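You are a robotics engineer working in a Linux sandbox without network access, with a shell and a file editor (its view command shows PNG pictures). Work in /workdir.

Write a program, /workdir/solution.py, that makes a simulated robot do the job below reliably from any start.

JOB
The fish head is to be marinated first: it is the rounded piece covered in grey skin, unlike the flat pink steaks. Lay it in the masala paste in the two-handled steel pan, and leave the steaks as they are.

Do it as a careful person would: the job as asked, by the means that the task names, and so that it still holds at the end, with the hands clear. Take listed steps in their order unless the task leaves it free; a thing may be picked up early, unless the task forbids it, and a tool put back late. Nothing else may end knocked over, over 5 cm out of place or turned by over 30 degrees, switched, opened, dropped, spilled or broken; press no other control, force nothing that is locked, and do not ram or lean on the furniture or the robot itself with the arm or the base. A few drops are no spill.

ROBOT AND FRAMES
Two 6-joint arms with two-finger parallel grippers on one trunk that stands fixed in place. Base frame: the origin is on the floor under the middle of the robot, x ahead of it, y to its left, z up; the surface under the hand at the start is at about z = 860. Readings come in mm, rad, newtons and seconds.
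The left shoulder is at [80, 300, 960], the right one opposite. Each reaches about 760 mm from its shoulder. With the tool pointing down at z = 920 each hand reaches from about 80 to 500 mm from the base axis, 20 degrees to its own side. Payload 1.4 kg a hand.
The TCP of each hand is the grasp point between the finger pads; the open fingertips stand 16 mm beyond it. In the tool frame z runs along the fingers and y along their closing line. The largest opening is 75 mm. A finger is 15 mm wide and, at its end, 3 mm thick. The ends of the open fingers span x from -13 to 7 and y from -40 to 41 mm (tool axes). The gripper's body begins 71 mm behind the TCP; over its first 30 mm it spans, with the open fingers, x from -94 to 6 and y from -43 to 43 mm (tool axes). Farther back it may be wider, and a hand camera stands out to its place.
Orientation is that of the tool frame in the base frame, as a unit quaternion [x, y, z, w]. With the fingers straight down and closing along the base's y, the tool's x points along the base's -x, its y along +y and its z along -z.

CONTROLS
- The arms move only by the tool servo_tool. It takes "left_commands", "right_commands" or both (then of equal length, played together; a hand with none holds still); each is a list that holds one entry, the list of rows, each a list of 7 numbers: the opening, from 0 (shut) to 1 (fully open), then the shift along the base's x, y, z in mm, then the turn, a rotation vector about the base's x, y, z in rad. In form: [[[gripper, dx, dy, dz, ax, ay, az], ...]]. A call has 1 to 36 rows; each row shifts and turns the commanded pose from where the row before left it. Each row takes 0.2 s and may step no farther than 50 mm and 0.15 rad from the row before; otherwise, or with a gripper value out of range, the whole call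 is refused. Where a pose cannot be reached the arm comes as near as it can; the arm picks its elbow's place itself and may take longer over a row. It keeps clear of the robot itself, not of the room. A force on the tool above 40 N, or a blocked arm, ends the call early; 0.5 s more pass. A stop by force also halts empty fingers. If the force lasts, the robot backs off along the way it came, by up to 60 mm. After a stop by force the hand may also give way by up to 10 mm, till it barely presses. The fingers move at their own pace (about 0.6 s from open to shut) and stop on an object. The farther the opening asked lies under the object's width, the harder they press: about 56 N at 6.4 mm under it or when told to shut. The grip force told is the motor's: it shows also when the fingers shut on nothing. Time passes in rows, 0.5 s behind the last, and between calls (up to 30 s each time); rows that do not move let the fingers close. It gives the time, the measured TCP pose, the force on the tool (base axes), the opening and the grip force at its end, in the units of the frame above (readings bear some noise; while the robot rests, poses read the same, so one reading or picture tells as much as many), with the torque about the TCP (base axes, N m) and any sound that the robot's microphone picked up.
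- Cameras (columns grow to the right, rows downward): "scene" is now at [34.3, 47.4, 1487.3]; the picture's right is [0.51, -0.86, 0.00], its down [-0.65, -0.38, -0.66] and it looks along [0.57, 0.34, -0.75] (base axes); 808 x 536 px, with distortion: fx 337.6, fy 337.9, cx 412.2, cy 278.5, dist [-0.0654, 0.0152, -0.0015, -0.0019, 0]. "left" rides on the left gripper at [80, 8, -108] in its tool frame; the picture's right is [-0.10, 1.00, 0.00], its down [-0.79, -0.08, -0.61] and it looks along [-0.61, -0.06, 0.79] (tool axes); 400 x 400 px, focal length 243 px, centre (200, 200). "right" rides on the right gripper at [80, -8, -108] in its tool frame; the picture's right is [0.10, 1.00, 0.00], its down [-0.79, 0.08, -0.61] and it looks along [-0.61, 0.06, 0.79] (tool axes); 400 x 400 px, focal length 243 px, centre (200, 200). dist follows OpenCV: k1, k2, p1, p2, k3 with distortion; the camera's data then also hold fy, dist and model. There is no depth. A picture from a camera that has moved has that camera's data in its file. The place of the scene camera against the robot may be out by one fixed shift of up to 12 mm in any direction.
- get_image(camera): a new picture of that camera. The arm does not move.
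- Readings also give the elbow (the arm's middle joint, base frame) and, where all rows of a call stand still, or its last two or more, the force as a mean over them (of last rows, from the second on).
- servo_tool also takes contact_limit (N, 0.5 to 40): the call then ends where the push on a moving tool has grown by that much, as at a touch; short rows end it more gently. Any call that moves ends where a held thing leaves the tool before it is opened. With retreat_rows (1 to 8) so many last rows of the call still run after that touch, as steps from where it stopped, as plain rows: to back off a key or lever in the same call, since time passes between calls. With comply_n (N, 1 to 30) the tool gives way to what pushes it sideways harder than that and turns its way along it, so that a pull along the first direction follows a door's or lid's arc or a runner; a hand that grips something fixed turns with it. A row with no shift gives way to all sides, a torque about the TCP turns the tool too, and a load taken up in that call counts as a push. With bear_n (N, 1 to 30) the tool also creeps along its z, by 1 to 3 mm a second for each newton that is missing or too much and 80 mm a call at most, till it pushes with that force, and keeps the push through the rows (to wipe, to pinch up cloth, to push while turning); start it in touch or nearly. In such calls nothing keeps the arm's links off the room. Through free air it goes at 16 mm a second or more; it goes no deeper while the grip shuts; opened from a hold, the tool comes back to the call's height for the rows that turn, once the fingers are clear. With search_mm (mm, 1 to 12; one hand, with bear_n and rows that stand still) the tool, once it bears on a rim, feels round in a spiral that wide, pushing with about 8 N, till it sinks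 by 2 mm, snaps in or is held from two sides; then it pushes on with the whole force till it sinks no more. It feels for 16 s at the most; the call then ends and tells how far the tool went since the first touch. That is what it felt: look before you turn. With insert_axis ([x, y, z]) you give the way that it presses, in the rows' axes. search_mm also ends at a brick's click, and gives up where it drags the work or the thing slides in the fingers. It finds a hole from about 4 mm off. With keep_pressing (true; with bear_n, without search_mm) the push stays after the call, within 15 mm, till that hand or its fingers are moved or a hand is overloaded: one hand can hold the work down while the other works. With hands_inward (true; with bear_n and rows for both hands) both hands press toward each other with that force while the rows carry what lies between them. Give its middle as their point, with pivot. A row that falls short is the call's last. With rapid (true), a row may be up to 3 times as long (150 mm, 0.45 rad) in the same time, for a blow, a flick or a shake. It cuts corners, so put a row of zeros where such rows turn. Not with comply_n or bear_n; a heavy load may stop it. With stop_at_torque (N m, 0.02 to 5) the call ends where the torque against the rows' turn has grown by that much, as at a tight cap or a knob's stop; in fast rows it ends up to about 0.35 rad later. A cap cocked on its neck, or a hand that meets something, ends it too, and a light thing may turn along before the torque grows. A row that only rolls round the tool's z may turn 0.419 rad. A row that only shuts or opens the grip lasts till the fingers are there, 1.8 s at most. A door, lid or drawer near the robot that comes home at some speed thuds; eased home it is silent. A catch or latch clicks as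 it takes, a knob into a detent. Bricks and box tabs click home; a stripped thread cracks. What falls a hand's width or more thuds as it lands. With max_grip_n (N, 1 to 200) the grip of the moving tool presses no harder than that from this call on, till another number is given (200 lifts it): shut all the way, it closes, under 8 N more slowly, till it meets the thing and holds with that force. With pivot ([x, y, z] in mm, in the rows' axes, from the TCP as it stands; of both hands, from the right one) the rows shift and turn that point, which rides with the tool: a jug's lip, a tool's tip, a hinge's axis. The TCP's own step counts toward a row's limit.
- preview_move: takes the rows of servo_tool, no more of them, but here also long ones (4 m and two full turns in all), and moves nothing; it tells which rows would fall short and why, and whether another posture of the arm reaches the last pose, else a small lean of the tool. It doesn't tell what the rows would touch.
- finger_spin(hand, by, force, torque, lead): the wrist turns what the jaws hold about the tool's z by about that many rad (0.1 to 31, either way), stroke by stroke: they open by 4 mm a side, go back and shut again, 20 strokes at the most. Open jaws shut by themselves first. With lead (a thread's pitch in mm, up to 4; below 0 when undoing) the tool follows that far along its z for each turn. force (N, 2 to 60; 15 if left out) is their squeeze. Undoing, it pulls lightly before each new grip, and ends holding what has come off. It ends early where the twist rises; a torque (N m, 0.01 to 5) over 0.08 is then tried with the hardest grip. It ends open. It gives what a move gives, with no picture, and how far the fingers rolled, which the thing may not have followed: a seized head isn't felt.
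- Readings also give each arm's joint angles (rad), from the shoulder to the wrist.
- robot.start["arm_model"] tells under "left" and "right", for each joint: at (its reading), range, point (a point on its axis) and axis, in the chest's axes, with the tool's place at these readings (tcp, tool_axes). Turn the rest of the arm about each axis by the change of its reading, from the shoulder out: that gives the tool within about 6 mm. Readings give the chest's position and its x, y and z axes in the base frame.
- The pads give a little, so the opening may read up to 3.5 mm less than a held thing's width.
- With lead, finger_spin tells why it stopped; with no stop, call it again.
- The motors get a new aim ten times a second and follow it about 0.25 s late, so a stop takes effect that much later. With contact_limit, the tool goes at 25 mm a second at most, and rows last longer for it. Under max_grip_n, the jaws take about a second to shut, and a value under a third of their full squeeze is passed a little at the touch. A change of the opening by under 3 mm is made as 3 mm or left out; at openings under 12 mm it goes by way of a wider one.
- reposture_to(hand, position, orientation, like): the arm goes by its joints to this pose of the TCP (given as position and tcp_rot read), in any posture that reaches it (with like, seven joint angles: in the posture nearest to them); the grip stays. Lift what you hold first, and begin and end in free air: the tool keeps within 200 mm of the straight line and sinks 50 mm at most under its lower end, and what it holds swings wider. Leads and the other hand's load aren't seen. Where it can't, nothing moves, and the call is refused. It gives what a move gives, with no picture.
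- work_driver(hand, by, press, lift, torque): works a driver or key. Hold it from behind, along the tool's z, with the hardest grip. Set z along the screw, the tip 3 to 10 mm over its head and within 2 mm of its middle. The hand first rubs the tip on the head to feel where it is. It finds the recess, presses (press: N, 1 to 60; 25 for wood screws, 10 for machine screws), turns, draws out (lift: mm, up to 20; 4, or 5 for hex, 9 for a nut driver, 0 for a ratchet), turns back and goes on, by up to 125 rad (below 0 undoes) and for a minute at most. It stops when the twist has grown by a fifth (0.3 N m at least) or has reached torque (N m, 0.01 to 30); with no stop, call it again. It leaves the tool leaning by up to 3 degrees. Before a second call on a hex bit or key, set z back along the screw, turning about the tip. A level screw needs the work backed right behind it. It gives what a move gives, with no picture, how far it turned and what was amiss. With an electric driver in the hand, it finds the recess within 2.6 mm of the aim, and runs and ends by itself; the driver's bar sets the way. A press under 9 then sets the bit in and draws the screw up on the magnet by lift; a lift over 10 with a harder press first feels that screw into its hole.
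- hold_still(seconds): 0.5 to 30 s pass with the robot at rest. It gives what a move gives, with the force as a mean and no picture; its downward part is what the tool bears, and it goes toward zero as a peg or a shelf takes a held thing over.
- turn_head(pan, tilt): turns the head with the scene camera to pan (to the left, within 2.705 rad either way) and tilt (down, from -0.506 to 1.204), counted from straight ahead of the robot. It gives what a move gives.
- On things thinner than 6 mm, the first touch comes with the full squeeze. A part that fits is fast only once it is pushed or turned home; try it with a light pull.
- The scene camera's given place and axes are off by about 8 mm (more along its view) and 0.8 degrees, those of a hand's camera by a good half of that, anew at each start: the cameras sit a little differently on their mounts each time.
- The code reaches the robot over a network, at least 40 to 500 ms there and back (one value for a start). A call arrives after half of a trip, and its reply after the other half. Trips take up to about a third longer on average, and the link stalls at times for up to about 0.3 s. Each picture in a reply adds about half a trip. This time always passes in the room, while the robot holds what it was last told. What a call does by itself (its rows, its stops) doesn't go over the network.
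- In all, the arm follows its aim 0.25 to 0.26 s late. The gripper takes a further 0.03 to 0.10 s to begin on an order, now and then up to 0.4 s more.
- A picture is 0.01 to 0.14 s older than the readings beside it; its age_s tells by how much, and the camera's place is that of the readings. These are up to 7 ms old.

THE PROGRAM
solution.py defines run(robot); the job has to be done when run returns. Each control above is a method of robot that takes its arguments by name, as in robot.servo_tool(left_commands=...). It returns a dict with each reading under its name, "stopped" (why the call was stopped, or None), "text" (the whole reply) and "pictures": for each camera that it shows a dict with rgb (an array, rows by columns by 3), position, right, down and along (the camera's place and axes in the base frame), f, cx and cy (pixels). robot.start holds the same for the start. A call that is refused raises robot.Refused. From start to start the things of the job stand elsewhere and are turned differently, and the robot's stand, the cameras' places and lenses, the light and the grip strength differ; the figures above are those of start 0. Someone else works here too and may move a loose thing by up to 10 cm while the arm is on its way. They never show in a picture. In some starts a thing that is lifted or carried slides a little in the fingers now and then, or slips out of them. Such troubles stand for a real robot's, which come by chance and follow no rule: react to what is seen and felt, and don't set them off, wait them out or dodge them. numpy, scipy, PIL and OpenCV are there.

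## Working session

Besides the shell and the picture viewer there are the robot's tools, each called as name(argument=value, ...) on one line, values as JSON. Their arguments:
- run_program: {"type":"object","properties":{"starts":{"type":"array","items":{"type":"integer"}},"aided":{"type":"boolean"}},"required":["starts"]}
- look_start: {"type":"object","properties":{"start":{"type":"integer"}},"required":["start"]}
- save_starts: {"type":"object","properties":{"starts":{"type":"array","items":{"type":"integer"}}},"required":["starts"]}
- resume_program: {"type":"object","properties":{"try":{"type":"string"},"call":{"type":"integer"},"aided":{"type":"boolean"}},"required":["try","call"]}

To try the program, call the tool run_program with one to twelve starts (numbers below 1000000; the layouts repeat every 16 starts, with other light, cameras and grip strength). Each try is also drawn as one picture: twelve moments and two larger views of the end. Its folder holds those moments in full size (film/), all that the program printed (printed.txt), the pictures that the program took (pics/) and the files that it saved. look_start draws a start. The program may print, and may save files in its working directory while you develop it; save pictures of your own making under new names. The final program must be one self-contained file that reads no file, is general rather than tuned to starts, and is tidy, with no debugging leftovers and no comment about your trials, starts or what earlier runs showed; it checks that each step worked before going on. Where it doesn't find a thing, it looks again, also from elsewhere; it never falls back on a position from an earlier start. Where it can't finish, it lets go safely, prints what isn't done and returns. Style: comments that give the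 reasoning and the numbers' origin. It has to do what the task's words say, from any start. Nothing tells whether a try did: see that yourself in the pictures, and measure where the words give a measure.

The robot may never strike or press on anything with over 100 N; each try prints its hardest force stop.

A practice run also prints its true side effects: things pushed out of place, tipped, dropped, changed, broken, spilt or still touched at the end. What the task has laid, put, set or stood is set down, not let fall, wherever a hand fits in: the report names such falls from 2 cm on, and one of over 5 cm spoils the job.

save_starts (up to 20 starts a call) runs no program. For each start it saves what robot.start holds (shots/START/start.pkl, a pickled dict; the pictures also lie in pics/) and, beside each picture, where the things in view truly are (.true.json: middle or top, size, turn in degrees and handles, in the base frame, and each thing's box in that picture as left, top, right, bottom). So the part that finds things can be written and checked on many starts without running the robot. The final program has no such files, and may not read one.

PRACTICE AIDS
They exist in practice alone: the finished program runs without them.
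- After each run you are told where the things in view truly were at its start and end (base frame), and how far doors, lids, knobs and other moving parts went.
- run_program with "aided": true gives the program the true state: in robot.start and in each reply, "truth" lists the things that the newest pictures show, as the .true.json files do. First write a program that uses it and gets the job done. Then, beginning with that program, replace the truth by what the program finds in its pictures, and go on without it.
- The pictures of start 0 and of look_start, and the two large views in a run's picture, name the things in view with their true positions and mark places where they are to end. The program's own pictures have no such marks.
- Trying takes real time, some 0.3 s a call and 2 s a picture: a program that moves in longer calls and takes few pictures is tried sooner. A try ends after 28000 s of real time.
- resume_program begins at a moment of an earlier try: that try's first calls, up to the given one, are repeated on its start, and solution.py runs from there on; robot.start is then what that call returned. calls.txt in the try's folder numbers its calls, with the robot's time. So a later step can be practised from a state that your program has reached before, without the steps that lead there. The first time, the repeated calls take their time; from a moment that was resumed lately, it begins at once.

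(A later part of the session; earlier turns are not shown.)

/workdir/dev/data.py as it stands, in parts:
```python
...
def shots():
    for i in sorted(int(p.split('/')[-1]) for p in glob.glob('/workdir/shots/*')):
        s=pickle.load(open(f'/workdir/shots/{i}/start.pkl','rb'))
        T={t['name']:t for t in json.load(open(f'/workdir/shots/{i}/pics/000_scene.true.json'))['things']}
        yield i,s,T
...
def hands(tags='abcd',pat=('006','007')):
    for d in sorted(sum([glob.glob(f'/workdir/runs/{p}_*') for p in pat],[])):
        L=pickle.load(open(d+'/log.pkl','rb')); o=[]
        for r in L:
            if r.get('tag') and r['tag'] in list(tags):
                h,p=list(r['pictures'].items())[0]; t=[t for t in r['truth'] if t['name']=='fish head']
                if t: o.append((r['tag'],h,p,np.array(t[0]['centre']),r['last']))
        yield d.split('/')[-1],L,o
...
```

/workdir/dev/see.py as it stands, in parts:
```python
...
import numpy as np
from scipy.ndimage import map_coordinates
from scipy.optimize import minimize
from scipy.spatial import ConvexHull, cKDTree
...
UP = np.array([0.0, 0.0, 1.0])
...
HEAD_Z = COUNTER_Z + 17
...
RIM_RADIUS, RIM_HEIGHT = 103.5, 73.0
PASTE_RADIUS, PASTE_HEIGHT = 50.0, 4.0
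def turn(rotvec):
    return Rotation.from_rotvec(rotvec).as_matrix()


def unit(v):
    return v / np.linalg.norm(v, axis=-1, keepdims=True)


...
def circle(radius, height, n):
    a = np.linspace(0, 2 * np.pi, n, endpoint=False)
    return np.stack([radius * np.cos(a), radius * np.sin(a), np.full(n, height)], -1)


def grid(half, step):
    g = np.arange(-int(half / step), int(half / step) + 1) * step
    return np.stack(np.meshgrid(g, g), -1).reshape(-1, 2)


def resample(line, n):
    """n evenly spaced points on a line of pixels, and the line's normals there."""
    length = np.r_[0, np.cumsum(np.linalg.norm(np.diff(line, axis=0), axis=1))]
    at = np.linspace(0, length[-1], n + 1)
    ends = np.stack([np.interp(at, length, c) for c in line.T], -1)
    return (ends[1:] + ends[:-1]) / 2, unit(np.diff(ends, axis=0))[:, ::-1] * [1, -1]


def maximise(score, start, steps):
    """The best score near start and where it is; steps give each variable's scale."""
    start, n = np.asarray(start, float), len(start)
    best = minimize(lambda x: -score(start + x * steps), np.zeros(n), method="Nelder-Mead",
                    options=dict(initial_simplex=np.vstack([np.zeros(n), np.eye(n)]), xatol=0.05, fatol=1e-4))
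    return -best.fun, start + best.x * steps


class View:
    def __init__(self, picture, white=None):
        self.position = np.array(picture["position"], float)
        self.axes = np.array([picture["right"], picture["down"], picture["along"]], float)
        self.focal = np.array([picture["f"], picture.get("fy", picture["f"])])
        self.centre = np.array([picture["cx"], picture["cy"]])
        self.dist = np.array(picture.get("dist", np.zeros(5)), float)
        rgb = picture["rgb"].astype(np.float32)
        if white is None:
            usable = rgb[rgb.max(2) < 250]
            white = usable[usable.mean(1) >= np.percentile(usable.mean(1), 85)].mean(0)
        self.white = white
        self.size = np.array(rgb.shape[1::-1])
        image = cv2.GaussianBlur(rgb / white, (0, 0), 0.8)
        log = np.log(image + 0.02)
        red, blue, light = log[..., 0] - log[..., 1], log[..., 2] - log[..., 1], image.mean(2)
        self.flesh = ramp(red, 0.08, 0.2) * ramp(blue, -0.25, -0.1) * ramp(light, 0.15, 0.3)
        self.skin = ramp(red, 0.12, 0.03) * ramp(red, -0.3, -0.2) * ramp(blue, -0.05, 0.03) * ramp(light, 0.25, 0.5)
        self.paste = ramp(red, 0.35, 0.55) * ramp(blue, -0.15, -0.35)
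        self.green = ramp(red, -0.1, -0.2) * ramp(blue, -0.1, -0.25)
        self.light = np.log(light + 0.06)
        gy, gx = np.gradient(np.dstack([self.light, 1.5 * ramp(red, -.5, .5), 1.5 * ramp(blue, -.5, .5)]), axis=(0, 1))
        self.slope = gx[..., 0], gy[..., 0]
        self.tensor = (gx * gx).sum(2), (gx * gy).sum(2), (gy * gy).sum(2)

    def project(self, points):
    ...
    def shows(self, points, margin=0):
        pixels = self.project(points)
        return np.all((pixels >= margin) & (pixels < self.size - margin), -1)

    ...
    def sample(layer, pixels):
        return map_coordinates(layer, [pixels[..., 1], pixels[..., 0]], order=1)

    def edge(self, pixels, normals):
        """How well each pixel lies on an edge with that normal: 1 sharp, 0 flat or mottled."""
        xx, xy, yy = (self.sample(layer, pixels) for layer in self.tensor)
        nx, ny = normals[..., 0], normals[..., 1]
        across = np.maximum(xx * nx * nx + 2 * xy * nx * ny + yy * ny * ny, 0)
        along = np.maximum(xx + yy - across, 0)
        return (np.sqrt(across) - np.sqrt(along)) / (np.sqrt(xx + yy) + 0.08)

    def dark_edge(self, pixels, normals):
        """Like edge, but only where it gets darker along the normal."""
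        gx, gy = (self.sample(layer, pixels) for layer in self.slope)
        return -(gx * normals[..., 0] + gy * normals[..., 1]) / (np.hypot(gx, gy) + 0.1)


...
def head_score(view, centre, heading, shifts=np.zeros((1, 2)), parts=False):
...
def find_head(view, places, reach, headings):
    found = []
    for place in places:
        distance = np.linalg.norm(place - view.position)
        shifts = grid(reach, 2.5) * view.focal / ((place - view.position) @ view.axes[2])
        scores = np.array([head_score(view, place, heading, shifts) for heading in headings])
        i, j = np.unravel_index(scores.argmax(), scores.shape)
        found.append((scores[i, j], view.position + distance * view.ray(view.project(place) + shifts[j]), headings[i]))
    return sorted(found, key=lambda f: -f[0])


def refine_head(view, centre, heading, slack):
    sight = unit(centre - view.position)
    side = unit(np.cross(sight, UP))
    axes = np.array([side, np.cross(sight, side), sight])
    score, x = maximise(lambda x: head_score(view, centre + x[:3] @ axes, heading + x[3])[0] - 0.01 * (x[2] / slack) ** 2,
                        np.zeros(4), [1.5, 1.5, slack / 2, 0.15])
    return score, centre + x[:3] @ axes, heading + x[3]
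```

```bash
cd /workdir/dev; python - <<'E'
s=open('see.py').read()
s=s.replace("from scipy.ndimage import map_coordinates\n","")
s=s.replace("""        return map_coordinates(layer, [pixels[..., 1], pixels[..., 0]], order=1)
""","""        rows = pixels.astype(np.float32).reshape(-1, *pixels.shape[-2:])
        return cv2.remap(layer, rows, None, cv2.INTER_LINEAR).reshape(pixels.shape[:-1])
""")
s=s.replace("image = cv2.GaussianBlur(rgb / white, (0, 0), 0.8)","image = cv2.GaussianBlur(rgb / white, (0, 0), 0.8).astype(np.float32)")
s=s.replace("shifts = grid(reach, 2.5) *","shifts = grid(reach, 3.5) *")
open('see.py','w').write(s)
E
cat > t1.py <<'E'
from data import *
from see import *
import time
np.set_printoptions(suppress=True,linewidth=200,precision=2)
HD=np.arange(12)*np.pi/6
def parts(v,c): return np.array([np.ravel(x)[0] for x in head_score(v,*c[1:],parts=True)])
def wide(v,pl):
    pl=pl[v.shows(pl)]
    around=np.c_[grid(25,5),np.zeros(121)]
    pl=pl[v.sample(v.skin,v.project(pl[:,None]+around)).mean(1)>.1]
    f=find_head(v,pl,21,HD); out=[]
    for c in f:
        if all(np.linalg.norm(np.cross(c[1]-o[1],unit(c[1]-v.position)))>25 for o in out): out.append(c)
        if len(out)==4: break
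    return sorted([refine_head(v,c[1],c[2],10) for c in out],key=lambda c:-c[0])
if __name__=='__main__':
  for i,s,T in shots():
    if 'fish head' not in T or i not in (6,8,118,134,1): continue
    v=View(s['pictures']['scene']); H=np.array(T['fish head']['centre']); t=time.time()
    out=wide(v,np.array([[x,y,HEAD_Z] for x in range(300,860,40) for y in range(-600,601,40)],float))
    print(i,round(time.time()-t,1),*[f'| {c[0]:.2f} {(c[1]-H).round()} {np.degrees(c[2]):.0f} {parts(v,c)}' for c in out[:2]])
  for d,L,o in hands('abcd'):
    for tag,h,p,H,last in o:
        v=View(p); t=time.time()
        out=wide(v,np.c_[H[:2]+[11,7]+grid(120,40),np.full(49,HEAD_Z)])
        print(d[4:],tag,round(time.time()-t,1),*[f'| {c[0]:.2f} {(c[1]-H).round()} {np.degrees(c[2]):.0f} {parts(v,c)}' for c in out[:2]])
E
timeout 500 python t1.py
```

```text
1 10.3 | 0.83 [-32.  -5.  17.] -3 [0.43 0.97 0.94 0.26 0.4 ] | 0.56 [-209.  -96.    2.] 22 [0.24 0.98 0.88 0.42 0.24]
6 6.5 | 0.84 [ -5. -17.  10.] -2 [0.44 0.78 0.99 0.06 0.39] | 0.60 [-191. -276.    9.] 254 [0.35 0.9  0.   0.37 0.05]
8 8.5 | 0.86 [-10.   7.   1.] -1 [0.45 0.86 0.99 0.14 0.38] | 0.61 [-133. -126.   -6.] 274 [0.36 0.94 0.   0.41 0.05]
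118 11.2 | 0.90 [-35.  -0.  13.] -1 [0.46 0.9  0.98 0.08 0.39] | 0.61 [-206. -256.   -1.] 260 [0.36 0.92 0.   0.38 0.08]
134 7.4 | 0.89 [-9.  7.  2.] -2 [0.47 0.85 0.99 0.09 0.38] | 0.64 [-200. -251.    4.] 260 [0.38 0.92 0.   0.37 0.06]
start0 a 2.1 | 0.82 [ 4. -0. 16.] -2 [0.44 0.83 0.94 0.18 0.48] | 0.49 [132. -74.  21.] 333 [0.22 0.5  0.8  0.31 0.57]
start0 b 1.5 | 0.83 [ 3. -2. 14.] -0 [0.46 0.69 0.95 0.13 0.51] | 0.56 [139. -75.  18.] 341 [0.23 0.7  0.72 0.15 0.63]
start0 c 2.2 | 0.66 [ 2. -3. 13.] 2 [0.39 0.34 0.87 0.24 0.58] | 0.41 [ -41. -125.   27.] 99 [0.22 0.91 0.   0.53 0.  ]
start0 d 2.3 | 0.66 [ 5. -6. 14.] -7 [0.39 0.06 0.89 0.23 0.67] | 0.43 [  89. -126.    2.] 236 [0.2  0.64 0.38 0.17 0.08]
start1 a 1.8 | 0.87 [-2.  3.  8.] 3 [0.52 0.66 0.96 0.07 0.47] | 0.52 [133. -62.  16.] 2 [0.2  0.5  0.98 0.26 0.56]
start1 b 1.7 | 0.84 [ 0. -2.  7.] 4 [0.51 0.49 0.93 0.03 0.51] | 0.56 [131. -69.  16.] -2 [0.23 0.46 0.91 0.16 0.6 ]
start1 c 1.7 | 0.58 [ 85.  43. -17.] 35 [0.29 0.17 0.9  0.09 0.61] | 0.46 [ 136. -115.   19.] -5 [ 0.17 -0.1   0.94  0.1   0.67]
start1 d 1.5 | 0.53 [58. 26. -1.] 27 [ 0.27 -0.09  0.88  0.07  0.66] | 0.40 [  91. -115.   16.] 336 [ 0.18 -0.24  0.95  0.25  0.66]
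start21 a 2.4 | 0.79 [-5.  3.  9.] -2 [0.43 0.93 0.93 0.29 0.48] | 0.49 [138. -71.  17.] 332 [0.2  0.69 0.82 0.41 0.56]
start21 b 2.2 | 0.69 [4. 2. 1.] 3 [0.33 0.72 0.95 0.2  0.51] | 0.49 [132. -72.  10.] 343 [0.2  0.62 0.72 0.25 0.61]
start21 c 2.4 | 0.65 [ 4. -5.  1.] -6 [0.39 0.34 0.92 0.38 0.6 ] | 0.55 [-30.  20.  15.] 28 [0.23 0.54 0.89 0.11 0.46]
start21 d 2.1 | 0.71 [-9.  2.  4.] -1 [0.45 0.19 0.93 0.17 0.63] | 0.34 [ 8. 23.  2.] 55 [0.16 0.23 0.86 0.07 0.29]
start4 a 2.0 | 0.82 [-1. -0. -7.] 0 [0.45 0.8  0.96 0.23 0.45] | 0.49 [124. -76.  -7.] 334 [0.19 0.57 0.83 0.25 0.54]
start4 b 2.3 | 0.83 [ 1. -0. -2.] 6 [0.46 0.73 0.97 0.2  0.48] | 0.54 [134. -79.  -8.] 341 [0.22 0.69 0.72 0.15 0.6 ]
start4 c 2.2 | 0.72 [-0. -1. -0.] -1 [0.42 0.5  0.94 0.3  0.58] | 0.42 [133. -77. -11.] -10 [0.11 0.49 0.8  0.2  0.65]
start4 d 2.0 | 0.69 [ 4. -4. -5.] -6 [0.4  0.18 0.92 0.19 0.63] | 0.62 [  -0. -134.   18.] 113 [0.33 0.84 0.   0.25 0.  ]
start17 a 2.3 | 0.95 [-18.  -3.  15.] 4 [0.53 0.77 1.   0.09 0.47] | 0.52 [135. -63.  16.] 6 [0.17 0.75 0.93 0.32 0.57]
start17 b 2.1 | 0.82 [-13.  -6.   8.] 3 [0.53 0.54 0.99 0.04 0.5 ] | 0.52 [128. -68.  13.] 5 [0.17 0.56 0.86 0.1  0.61]
start17 c 2.0 | 0.62 [ 3. -0.  3.] 363 [0.27 0.43 0.99 0.12 0.57] | 0.59 [ 43.  24. -12.] 30 [0.26 0.26 0.99 0.11 0.6 ]
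start17 d 1.6 | 0.56 [ 86.  50. -19.] 36 [0.25 0.05 0.94 0.03 0.64] | 0.45 [ 78.  12. -18.] -4 [0.19 0.01 0.98 0.1  0.58]
start18 a 2.3 | 0.82 [  1.   4. -12.] -5 [0.43 0.85 0.96 0.22 0.45] | 0.51 [120. -74. -14.] 333 [0.19 0.64 0.83 0.22 0.54]
start18 b 2.4 | 0.82 [ 4.  5. -8.] -6 [0.45 0.75 0.96 0.2  0.5 ] | 0.54 [133. -75. -16.] 341 [0.22 0.73 0.72 0.18 0.59]
start18 c 2.6 | 0.69 [ 8.  1. -7.] -4 [0.39 0.51 0.96 0.35 0.56] | 0.38 [  53. -113.   16.] 149 [0.18 0.94 0.   0.52 0.  ]
start18 d 2.1 | 0.66 [10. -0. -8.] -1 [0.38 0.32 0.94 0.28 0.57] | 0.62 [   4. -134.   13.] 213 [0.35 0.96 0.   0.4  0.  ]
start20 a 2.6 | 0.86 [-10.   4.  -9.] -7 [0.46 0.84 0.97 0.16 0.46] | 0.52 [127. -75. -11.] 328 [0.22 0.56 0.92 0.32 0.53]
start20 b 2.4 | 0.84 [ -5.   3. -11.] 8 [0.47 0.74 0.96 0.17 0.46] | 0.56 [127. -74. -15.] 340 [0.23 0.67 0.78 0.18 0.59]
start20 c 2.6 | 0.66 [  7.  -6. -14.] -3 [0.4  0.33 0.88 0.28 0.56] | 0.45 [129. -79. -17.] 339 [0.13 0.49 0.85 0.21 0.63]
start20 d 2.2 | 0.62 [  5.  -9. -15.] -16 [0.38 0.02 0.91 0.23 0.61] | 0.62 [   4. -137.   18.] 119 [0.28 0.85 0.   0.13 0.  ]
start29 a 2.6 | 0.84 [-23.   2.  -4.] -9 [0.45 0.83 0.96 0.17 0.45] | 0.50 [120. -84. -14.] 324 [0.2  0.59 0.92 0.32 0.52]
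start29 b 2.1 | 0.84 [ -6.   2. -13.] 3 [0.46 0.76 0.96 0.17 0.46] | 0.55 [121. -78. -17.] 338 [0.22 0.65 0.77 0.17 0.58]
start29 c 2.1 | 0.75 [ -5.   2. -10.] 2 [0.43 0.6  0.92 0.26 0.55] | 0.48 [  51. -126.   19.] 64 [0.3  0.85 0.   0.48 0.  ]
start29 d 2.0 | 0.70 [ -0.   1. -12.] -6 [0.41 0.21 0.93 0.19 0.62] | 0.52 [-31. -69.  20.] 220 [0.23 0.91 0.   0.3  0.  ]
start33 a 2.4 | 0.87 [-2.  5. 12.] 3 [0.47 0.8  0.99 0.06 0.47] | 0.53 [133. -61.  20.] -1 [0.2  0.55 0.97 0.25 0.56]
start33 b 2.4 | 0.88 [0. 1. 9.] 3 [0.5  0.69 0.97 0.06 0.51] | 0.57 [129. -66.  18.] -4 [0.23 0.57 0.86 0.14 0.6 ]
start33 c 2.2 | 0.62 [61. 31. -7.] 16 [0.27 0.52 0.91 0.15 0.61] | 0.54 [ 140. -105.   19.] 5 [ 0.27 -0.16  0.93  0.1   0.68]
start33 d 1.5 | 0.57 [82. 51. -8.] 37 [0.25 0.07 0.93 0.03 0.66] | 0.42 [135.  21. -22.] 332 [0.11 0.57 0.85 0.12 0.47]
start39 a 1.6 | 0.81 [-3. -3. 15.] -1 [0.45 0.87 0.96 0.25 0.46] | 0.52 [140. -86.  19.] 332 [0.2  0.71 0.88 0.38 0.57]
start39 b 2.1 | 0.84 [-5. -2. 13.] -0 [0.49 0.74 0.96 0.19 0.5 ] | 0.54 [135. -83.  15.] 339 [0.23 0.75 0.71 0.22 0.62]
start39 c 2.6 | 0.72 [-0. -5.  9.] -3 [0.45 0.33 0.94 0.3  0.59] | 0.38 [ -40. -134.   19.] 77 [0.1  0.89 0.   0.33 0.  ]
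start39 d 2.5 | 0.67 [ 0. -8.  9.] -11 [0.4  0.05 0.92 0.22 0.66] | 0.32 [ 23. -61.  -3.] 275 [0.1  0.29 0.98 0.26 0.43]
```

```bash
cd /workdir/dev; cat >> see.py <<'E'


def handle_points(outward=0.0):
    """Both handles of a pan that stands at the origin with them along x."""
    a = np.linspace(-1.3, 1.3, 11)
    loop = np.stack([100 + (38 + outward) * np.cos(a), (36 + outward) * np.sin(a), RIM_HEIGHT + 17 * np.cos(a)], -1)
    return np.vstack([loop, loop * [-1, -1, 1]])


RIM_POINTS = circle(RIM_RADIUS, RIM_HEIGHT, 90)
PASTE_POINTS = np.vstack([circle(r * PASTE_RADIUS, PASTE_HEIGHT, 12) for r in (0.3, 0.6, 0.9)])


def pan_score(view, feet, parts=False):
    feet = np.reshape(feet, (-1, 1, 3))
    rim = view.project(feet + RIM_POINTS)
    inward = unit(np.roll(rim, -1, 1) - np.roll(rim, 1, 1))[..., ::-1] * [1, -1]
    edges = np.maximum(view.dark_edge(rim, -inward), -0.2).mean(1)
    paste = view.sample(view.paste, view.project(feet + PASTE_POINTS)).mean(1)
    if parts: return edges, paste
    return edges + 0.3 * paste


def find_pan(view, places):
    paste = view.sample(view.paste, view.project(places[:, None] + PASTE_POINTS)).mean(1)
    places = places[paste > 0.3]
    if not len(places):
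        return 0.0, None
    foot = places[pan_score(view, places).argmax()]
    return maximise(lambda x: pan_score(view, x)[0] - 0.01 * ((x[2] - foot[2]) / 10) ** 2, foot, [2, 2, 4])


def handle_heading(view, foot):
    headings = np.radians(np.arange(0, 180, 3))
    spins = turn(UP * headings[:, None]).transpose(0, 2, 1)
    inner, on, outer = (view.sample(view.light, view.project(foot + handle_points(d) @ spins)) for d in (-9, 0, 9))
    scores = np.clip(on - np.maximum(inner, outer), 0, 0.6).mean(1)
    return scores.max(), headings[scores.argmax()]
E
cat > t2.py <<'E'
from data import *
from see import *
import time
np.set_printoptions(suppress=True,linewidth=200,precision=2)
ims=[];E=[]
for i,s,T in shots():
    v=View(s['pictures']['scene']); K=np.array(T['kadai pan']['centre'])*[1,1,0]+[0,0,860]; t=time.time()
    pl=np.c_[[500,0]+grid(500,4),np.full(251**2,860.)]; pl=pl[(pl[:,0]>250)&(pl[:,0]<800)]; pl=pl[v.shows(pl)]
    pl=pl[:32000]
    sc,f=find_pan(v,pl); hs,hh=handle_heading(v,f); e=(np.degrees(hh)-T['kadai pan']['yaw']-90+90)%180-90
    far=pl[np.linalg.norm(pl-f,axis=1)>120]; s2=find_pan(v,far)[0]
    E.append([sc,*(f-K),*np.ravel(pan_score(v,f,True)),hs,e,s2,time.time()-t])
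    if i<8:
        im=cv2.resize(s['pictures']['scene']['rgb'][...,::-1],None,fx=3,fy=3,interpolation=cv2.INTER_CUBIC)
        for q in v.project(f+np.vstack([RIM_POINTS[::3],PASTE_POINTS[24:],handle_points()@turn(UP*hh).T])): cv2.circle(im,tuple((q*3+1).round().astype(int)),1,(0,255,0),-1)
        c=(v.project(f+[0,0,60])*3).astype(int); im=cv2.copyMakeBorder(im,300,300,300,300,0); ims.append(im[c[1]+100:c[1]+500,c[0]+60:c[0]+540])
E=np.array(E); print(E.mean(0),E.std(0),E.min(0),E.max(0),sep='\n')
cv2.imwrite('../view/m.png',np.vstack([np.hstack(ims[:4]),np.hstack(ims[4:])]))
E
python t2.py
```

```text
[0.92 0.7  0.39 5.01 0.63 0.99 0.25 1.79 0.   1.49]
[ 0.21 12.84  9.56  5.96  0.22  0.01  0.04  4.01  0.    0.47]
[  0.6  -26.02 -20.57  -9.7    0.31   0.95   0.13  -5.     0.     0.89]
[ 1.14 30.69 23.91 18.22  0.85  1.    0.35  8.    0.    2.31]
```

View /workdir/view/m.png

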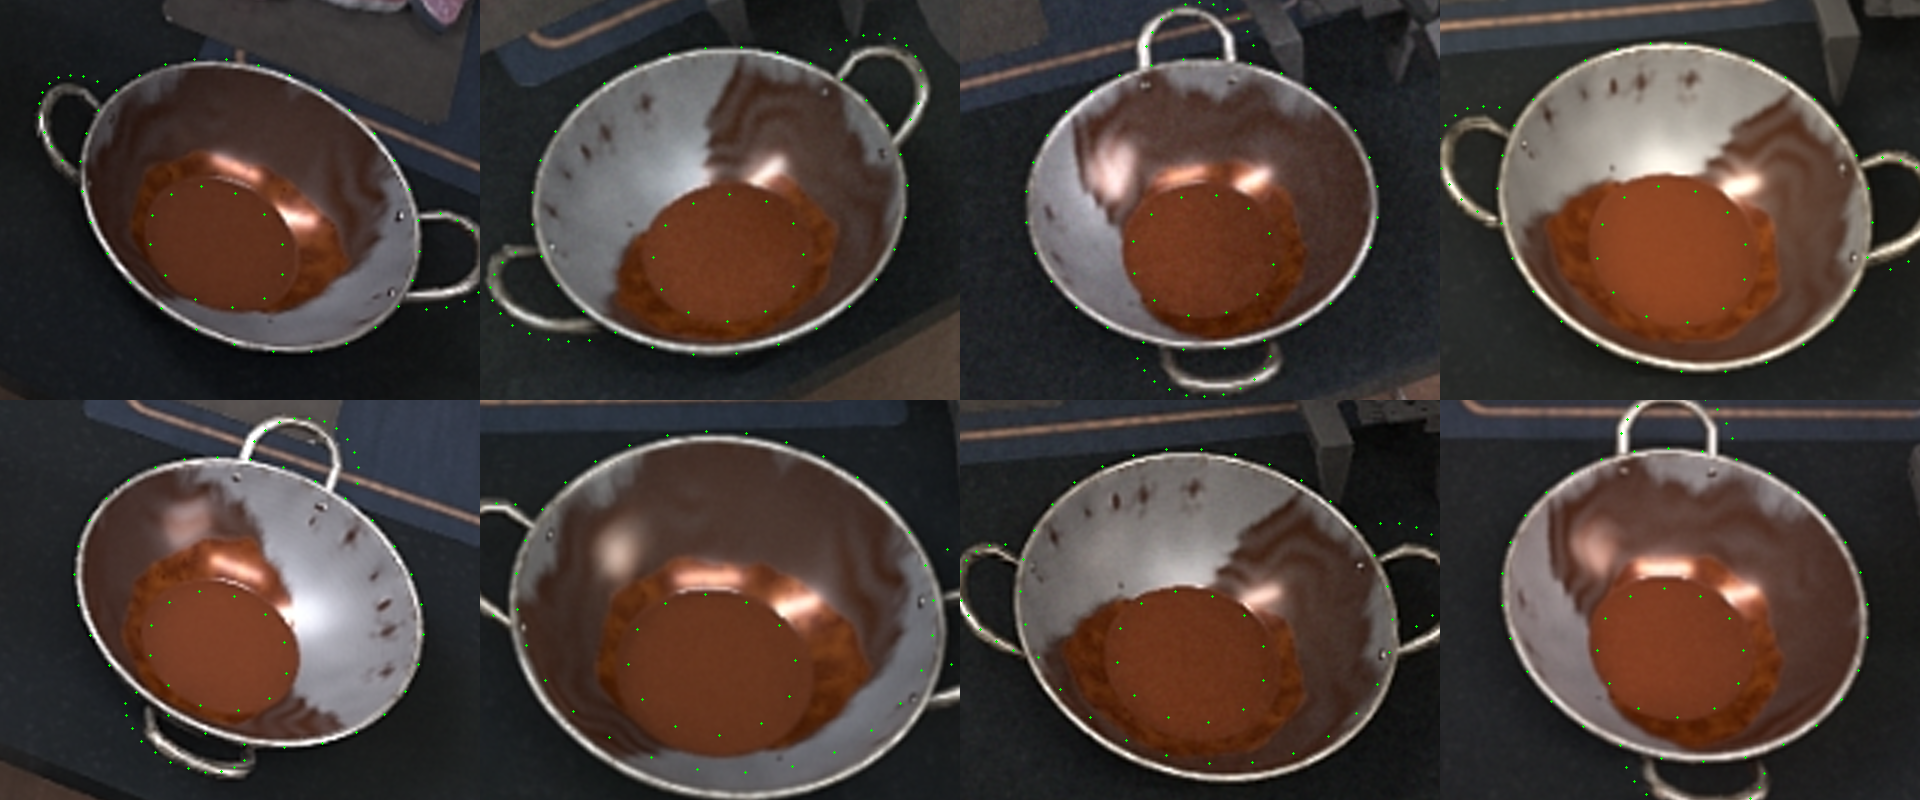

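```bash
cd /workdir/dev; python - <<'E'
s=open('see.py').read()
a=s.index('def find_pan'); b=s.index('def handle_heading')
s=s[:a]+'''def find_pan(view, around, reach):
    feet = around + np.c_[grid(reach, 8), np.zeros(len(grid(reach, 8)))]
    feet = feet[view.shows(feet)]
    if len(feet):
        feet = feet[view.sample(view.paste, view.project(feet[:, None] + PASTE_POINTS)).mean(1) > 0.5]
    if not len(feet):
        return 0.0, around
    # Slide each place along its line of sight, as the height is known only roughly.
    sights = unit(feet - view.position)
    feet = np.vstack([feet + d * sights for d in range(-32, 33, 8)])
    best = feet[np.argsort(-pan_score(view, feet))[:6]]
    return max((maximise(lambda x: pan_score(view, x)[0], foot, [2, 2, 4]) for foot in best), key=lambda f: f[0])


'''+s[b:]
s=s.replace("loop = np.stack([100 + (38 + outward) * np.cos(a), (36 + outward) * np.sin(a), RIM_HEIGHT + 17 * np.cos(a)], -1)","loop = np.stack([HP[0] + (HP[1] + outward) * np.cos(a), (HP[2] + outward) * np.sin(a), HP[3] + HP[4] * np.cos(a)], -1)")
s=s.replace("def handle_points","HP=[108,30,29,75,14]\ndef handle_points")
open('see.py','w').write(s)
E
cat > t2.py <<'E'
from data import *
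from see import *
import see,time
np.set_printoptions(suppress=True,linewidth=200,precision=2)
E=[];VS=[]
for i,s,T in shots():
    v=View(s['pictures']['scene']); K=np.array(T['kadai pan']['centre'])*[1,1,0]+[0,0,860]; t=time.time()
    sc,f=find_pan(v,np.array([550,0,860.]),600); hs,hh=handle_heading(v,f); e=(np.degrees(hh)-T['kadai pan']['yaw']-90+90)%180-90
    E.append([sc,*(f-K),*np.ravel(pan_score(v,f,True)),hs,e,time.time()-t]); 
    if i<16 or i>130: VS.append((v,f,np.radians(T['kadai pan']['yaw']+90)))
E=np.array(E); print(E.mean(0),E.std(0),E.min(0),E.max(0),sep='\n')
def sc(x):
    see.HP=x; t=0
    for v,f,h in VS:
        i,o,u=(v.sample(v.light,v.project(f+handle_points(d)@turn(UP*h).T)) for d in(-9,0,9)); t+=np.clip(o-np.maximum(i,u),0,1).mean()
    return t/len(VS)
print(maximise(sc,[108,30,29,75,14],[3,3,3,3,3]))
# paste disc
def sp(x):
    t=0
    for v,f,h in VS:
        c=v.project(f+circle(x[0],x[1],61)); c,n=resample(c,60); t+=v.edge(c,n).mean()
    return t/len(VS)
print(maximise(sp,[50,4],[2,2]))
E
python t2.py
cat > t3.py <<'E'
from data import *
from see import *
np.set_printoptions(suppress=True,linewidth=200,precision=1)
# finger outline: inner far, tip far, tip, kink, outer far; y counted from the pad's face
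F0=np.array([[-48,0,-30],[-7,0,16],[7,1.5,16],[3,8,-10],[-2,22,-40.]])
D=[]
for d,L,o in hands('abc'):
    D.append((d,[(View(p),np.array(last[h+'_position']),Rotation.from_quat(last[h+'_tcp_rot']).as_matrix()) for t,h,p,H,last in o]))
def sc(vs,F,x):
    t=0
    for v,P,R in vs:
        for s in(1,-1):
            c,n=resample(v.project(P+((F+[0,37.5,0])*[1,s,1]+x)@R.T),60); t+=np.maximum(v.dark_edge(c,n*s*SG),0).mean()
    return t/len(vs)/2
def axes(vs):
    v,P,R=vs[0]; return v.axes@R
def fit(vs,F):
    A=axes(vs); c=max(((sc(vs[2:],F,np.array([a,b,z])@A),a,b,z) for a in range(-6,7,2) for b in range(-6,7,2) for z in(-8,0,8)))
    return maximise(lambda x:sc(vs,F,x),np.array(c[1:])@A,[1,1,1])
for SG in(1,-1): print(SG,[round(fit(vs,F0)[0],2) for d,vs in D[:2]])
SG=max((1,-1),key=lambda g:(globals().update(SG=g),fit(D[0][1],F0)[0])[1])
F=F0.copy()
def mk(y):
    G=F0.copy(); G[0,0]+=y[0]; G[1,0]+=y[1]; G[2,1]+=y[2]; G[3,1]+=y[3]; G[4,1]+=y[4]; return G
y=np.zeros(5)
for it in range(3):
    X=[fit(vs,F) for d,vs in D]; m=np.mean([x for s,x in X],0)
    s,y=maximise(lambda y:np.mean([sc(vs,mk(y),x) for (d,vs),(s,x) in zip(D,X)]),y,[3,2,.5,1,1]); F=mk(y); print(s,m,F.tolist())
ims=[]
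for (d,vs),(s,x) in zip(D,X):
    print(d,round(s,2),x,axes(vs)@x,[maximise(lambda x:sc([v],F,x),x,[1,1,1])[1]-x for v in vs])
E
python t3.py
```

```text
[ 1.1  -7.31  1.73 12.96  0.81  0.99  0.32  2.16  2.86]
[0.02 8.22 8.95 8.71 0.02 0.02 0.04 1.13 0.32]
[  1.06 -26.46 -16.39 -10.91   0.77   0.95   0.22   0.     2.15]
[ 1.15 11.26 23.97 30.74  0.85  1.    0.4   4.    3.49]
(np.float64(0.7893921732902527), array([126.61,   5.74,  17.61,  85.46,   2.22]))
(np.float64(0.43478701158866306), array([49.24,  9.36]))
1 [np.float64(0.16), np.float64(0.13)]
-1 [np.float64(0.49), np.float64(0.46)]
0.5855371041726511 [ 5.7  0.6 -0.8] [[-43.28518993488935, 0.0, -30.0], [-11.377019259155052, 0.0, 16.0], [7.0, -0.8274763493591393, 16.0], [3.0, 5.760703755079028, -10.0], [-2.0, 24.103508052675423, -40.0]]
0.6571215045010749 [ 6.2  0.5 -1.5] [[-43.135722038078136, 0.0, -30.0], [-11.878028435282408, 0.0, 16.0], [7.0, -1.1369078660191856, 16.0], [3.0, 5.828800493874439, -10.0], [-2.0, 24.159460705114338, -40.0]]
0.6580634942928564 [ 6.2  0.5 -1.7] [[-43.119939565101554, 0.0, -30.0], [-12.195238423833208, 0.0, 16.0], [7.0, -1.1823124294989995, 16.0], [3.0, 5.857651185883444, -10.0], [-2.0, 24.190937723559962, -40.0]]
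006_start0 0.67 [1.9 3.1 0.8] [ 2.9 -2.2 -0.7] [array([-0.6, -0.3, -1.5]), array([ 0.8,  0.1, -0. ]), array([-0.1,  0.2, -1.6])]
006_start1 0.65 [ 2.9 -0.6  0.6] [-0.3 -2.6 -1.3] [array([ 0.3, -0.2,  0.1]), array([-0.1, -0.2, -0.8]), array([ 0.2,  0.1, -0.4])]
006_start21 0.7 [11.4  4.6 -9. ] [  3.5  -3.8 -14.3] [array([-0.2,  0.2,  0.2]), array([ 0.2, -0.1, -0.4]), array([ 0.1, -0.1, -0.6])]
006_start4 0.75 [ 1.4 -1.4 -0.8] [-1.5 -0.6 -1.4] [array([ 0. ,  0.2, -0.1]), array([-0.1, -0. , -0.3]), array([ 0.1, -0.2, -0. ])]
007_start17 0.6 [12.5 -2.5 -8.1] [ -1.3  -5.  -14.2] [array([0., 0., 0.]), array([ 0.2,  0.1, -0.5]), array([-0.2, -0.3, -0.3])]
007_start18 0.71 [ 1.1 -0.7  5.3] [-0.8 -4.   3.6] [array([ 0.1, -0.5,  0.2]), array([ 0.4,  0.5, -1.5]), array([-0.3,  0.3, -0.2])]
007_start20 0.65 [11.4 -0.9 -1.5] [-2.1 -8.  -8.1] [array([ 0.1,  0.1, -0. ]), array([ 0.9,  0.1, -1.4]), array([-0.9,  0.1, -0.5])]
007_start29 0.59 [10.7 -0.4  0.3] [-1.5 -8.6 -6.3] [array([-0.3, -0.2,  0. ]), array([ 0.9,  0.3, -0.2]), array([-1.3, -0.2, -0.3])]
007_start33 0.56 [ 2.4  1.2 -0.4] [ 1.4 -1.5 -1.7] [array([ 0.4, -0.4,  0.3]), array([0.4, 0.3, 0.3]), array([-1.7, -0.1, -0.4])]
007_start39 0.71 [ 6.3  2.8 -4.1] [ 2.1 -2.7 -7.3] [array([ 0. , -0.3, -1.1]), array([ 0.3,  0.1, -0.3]), array([ 0.4,  0.3, -1.2])]
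```

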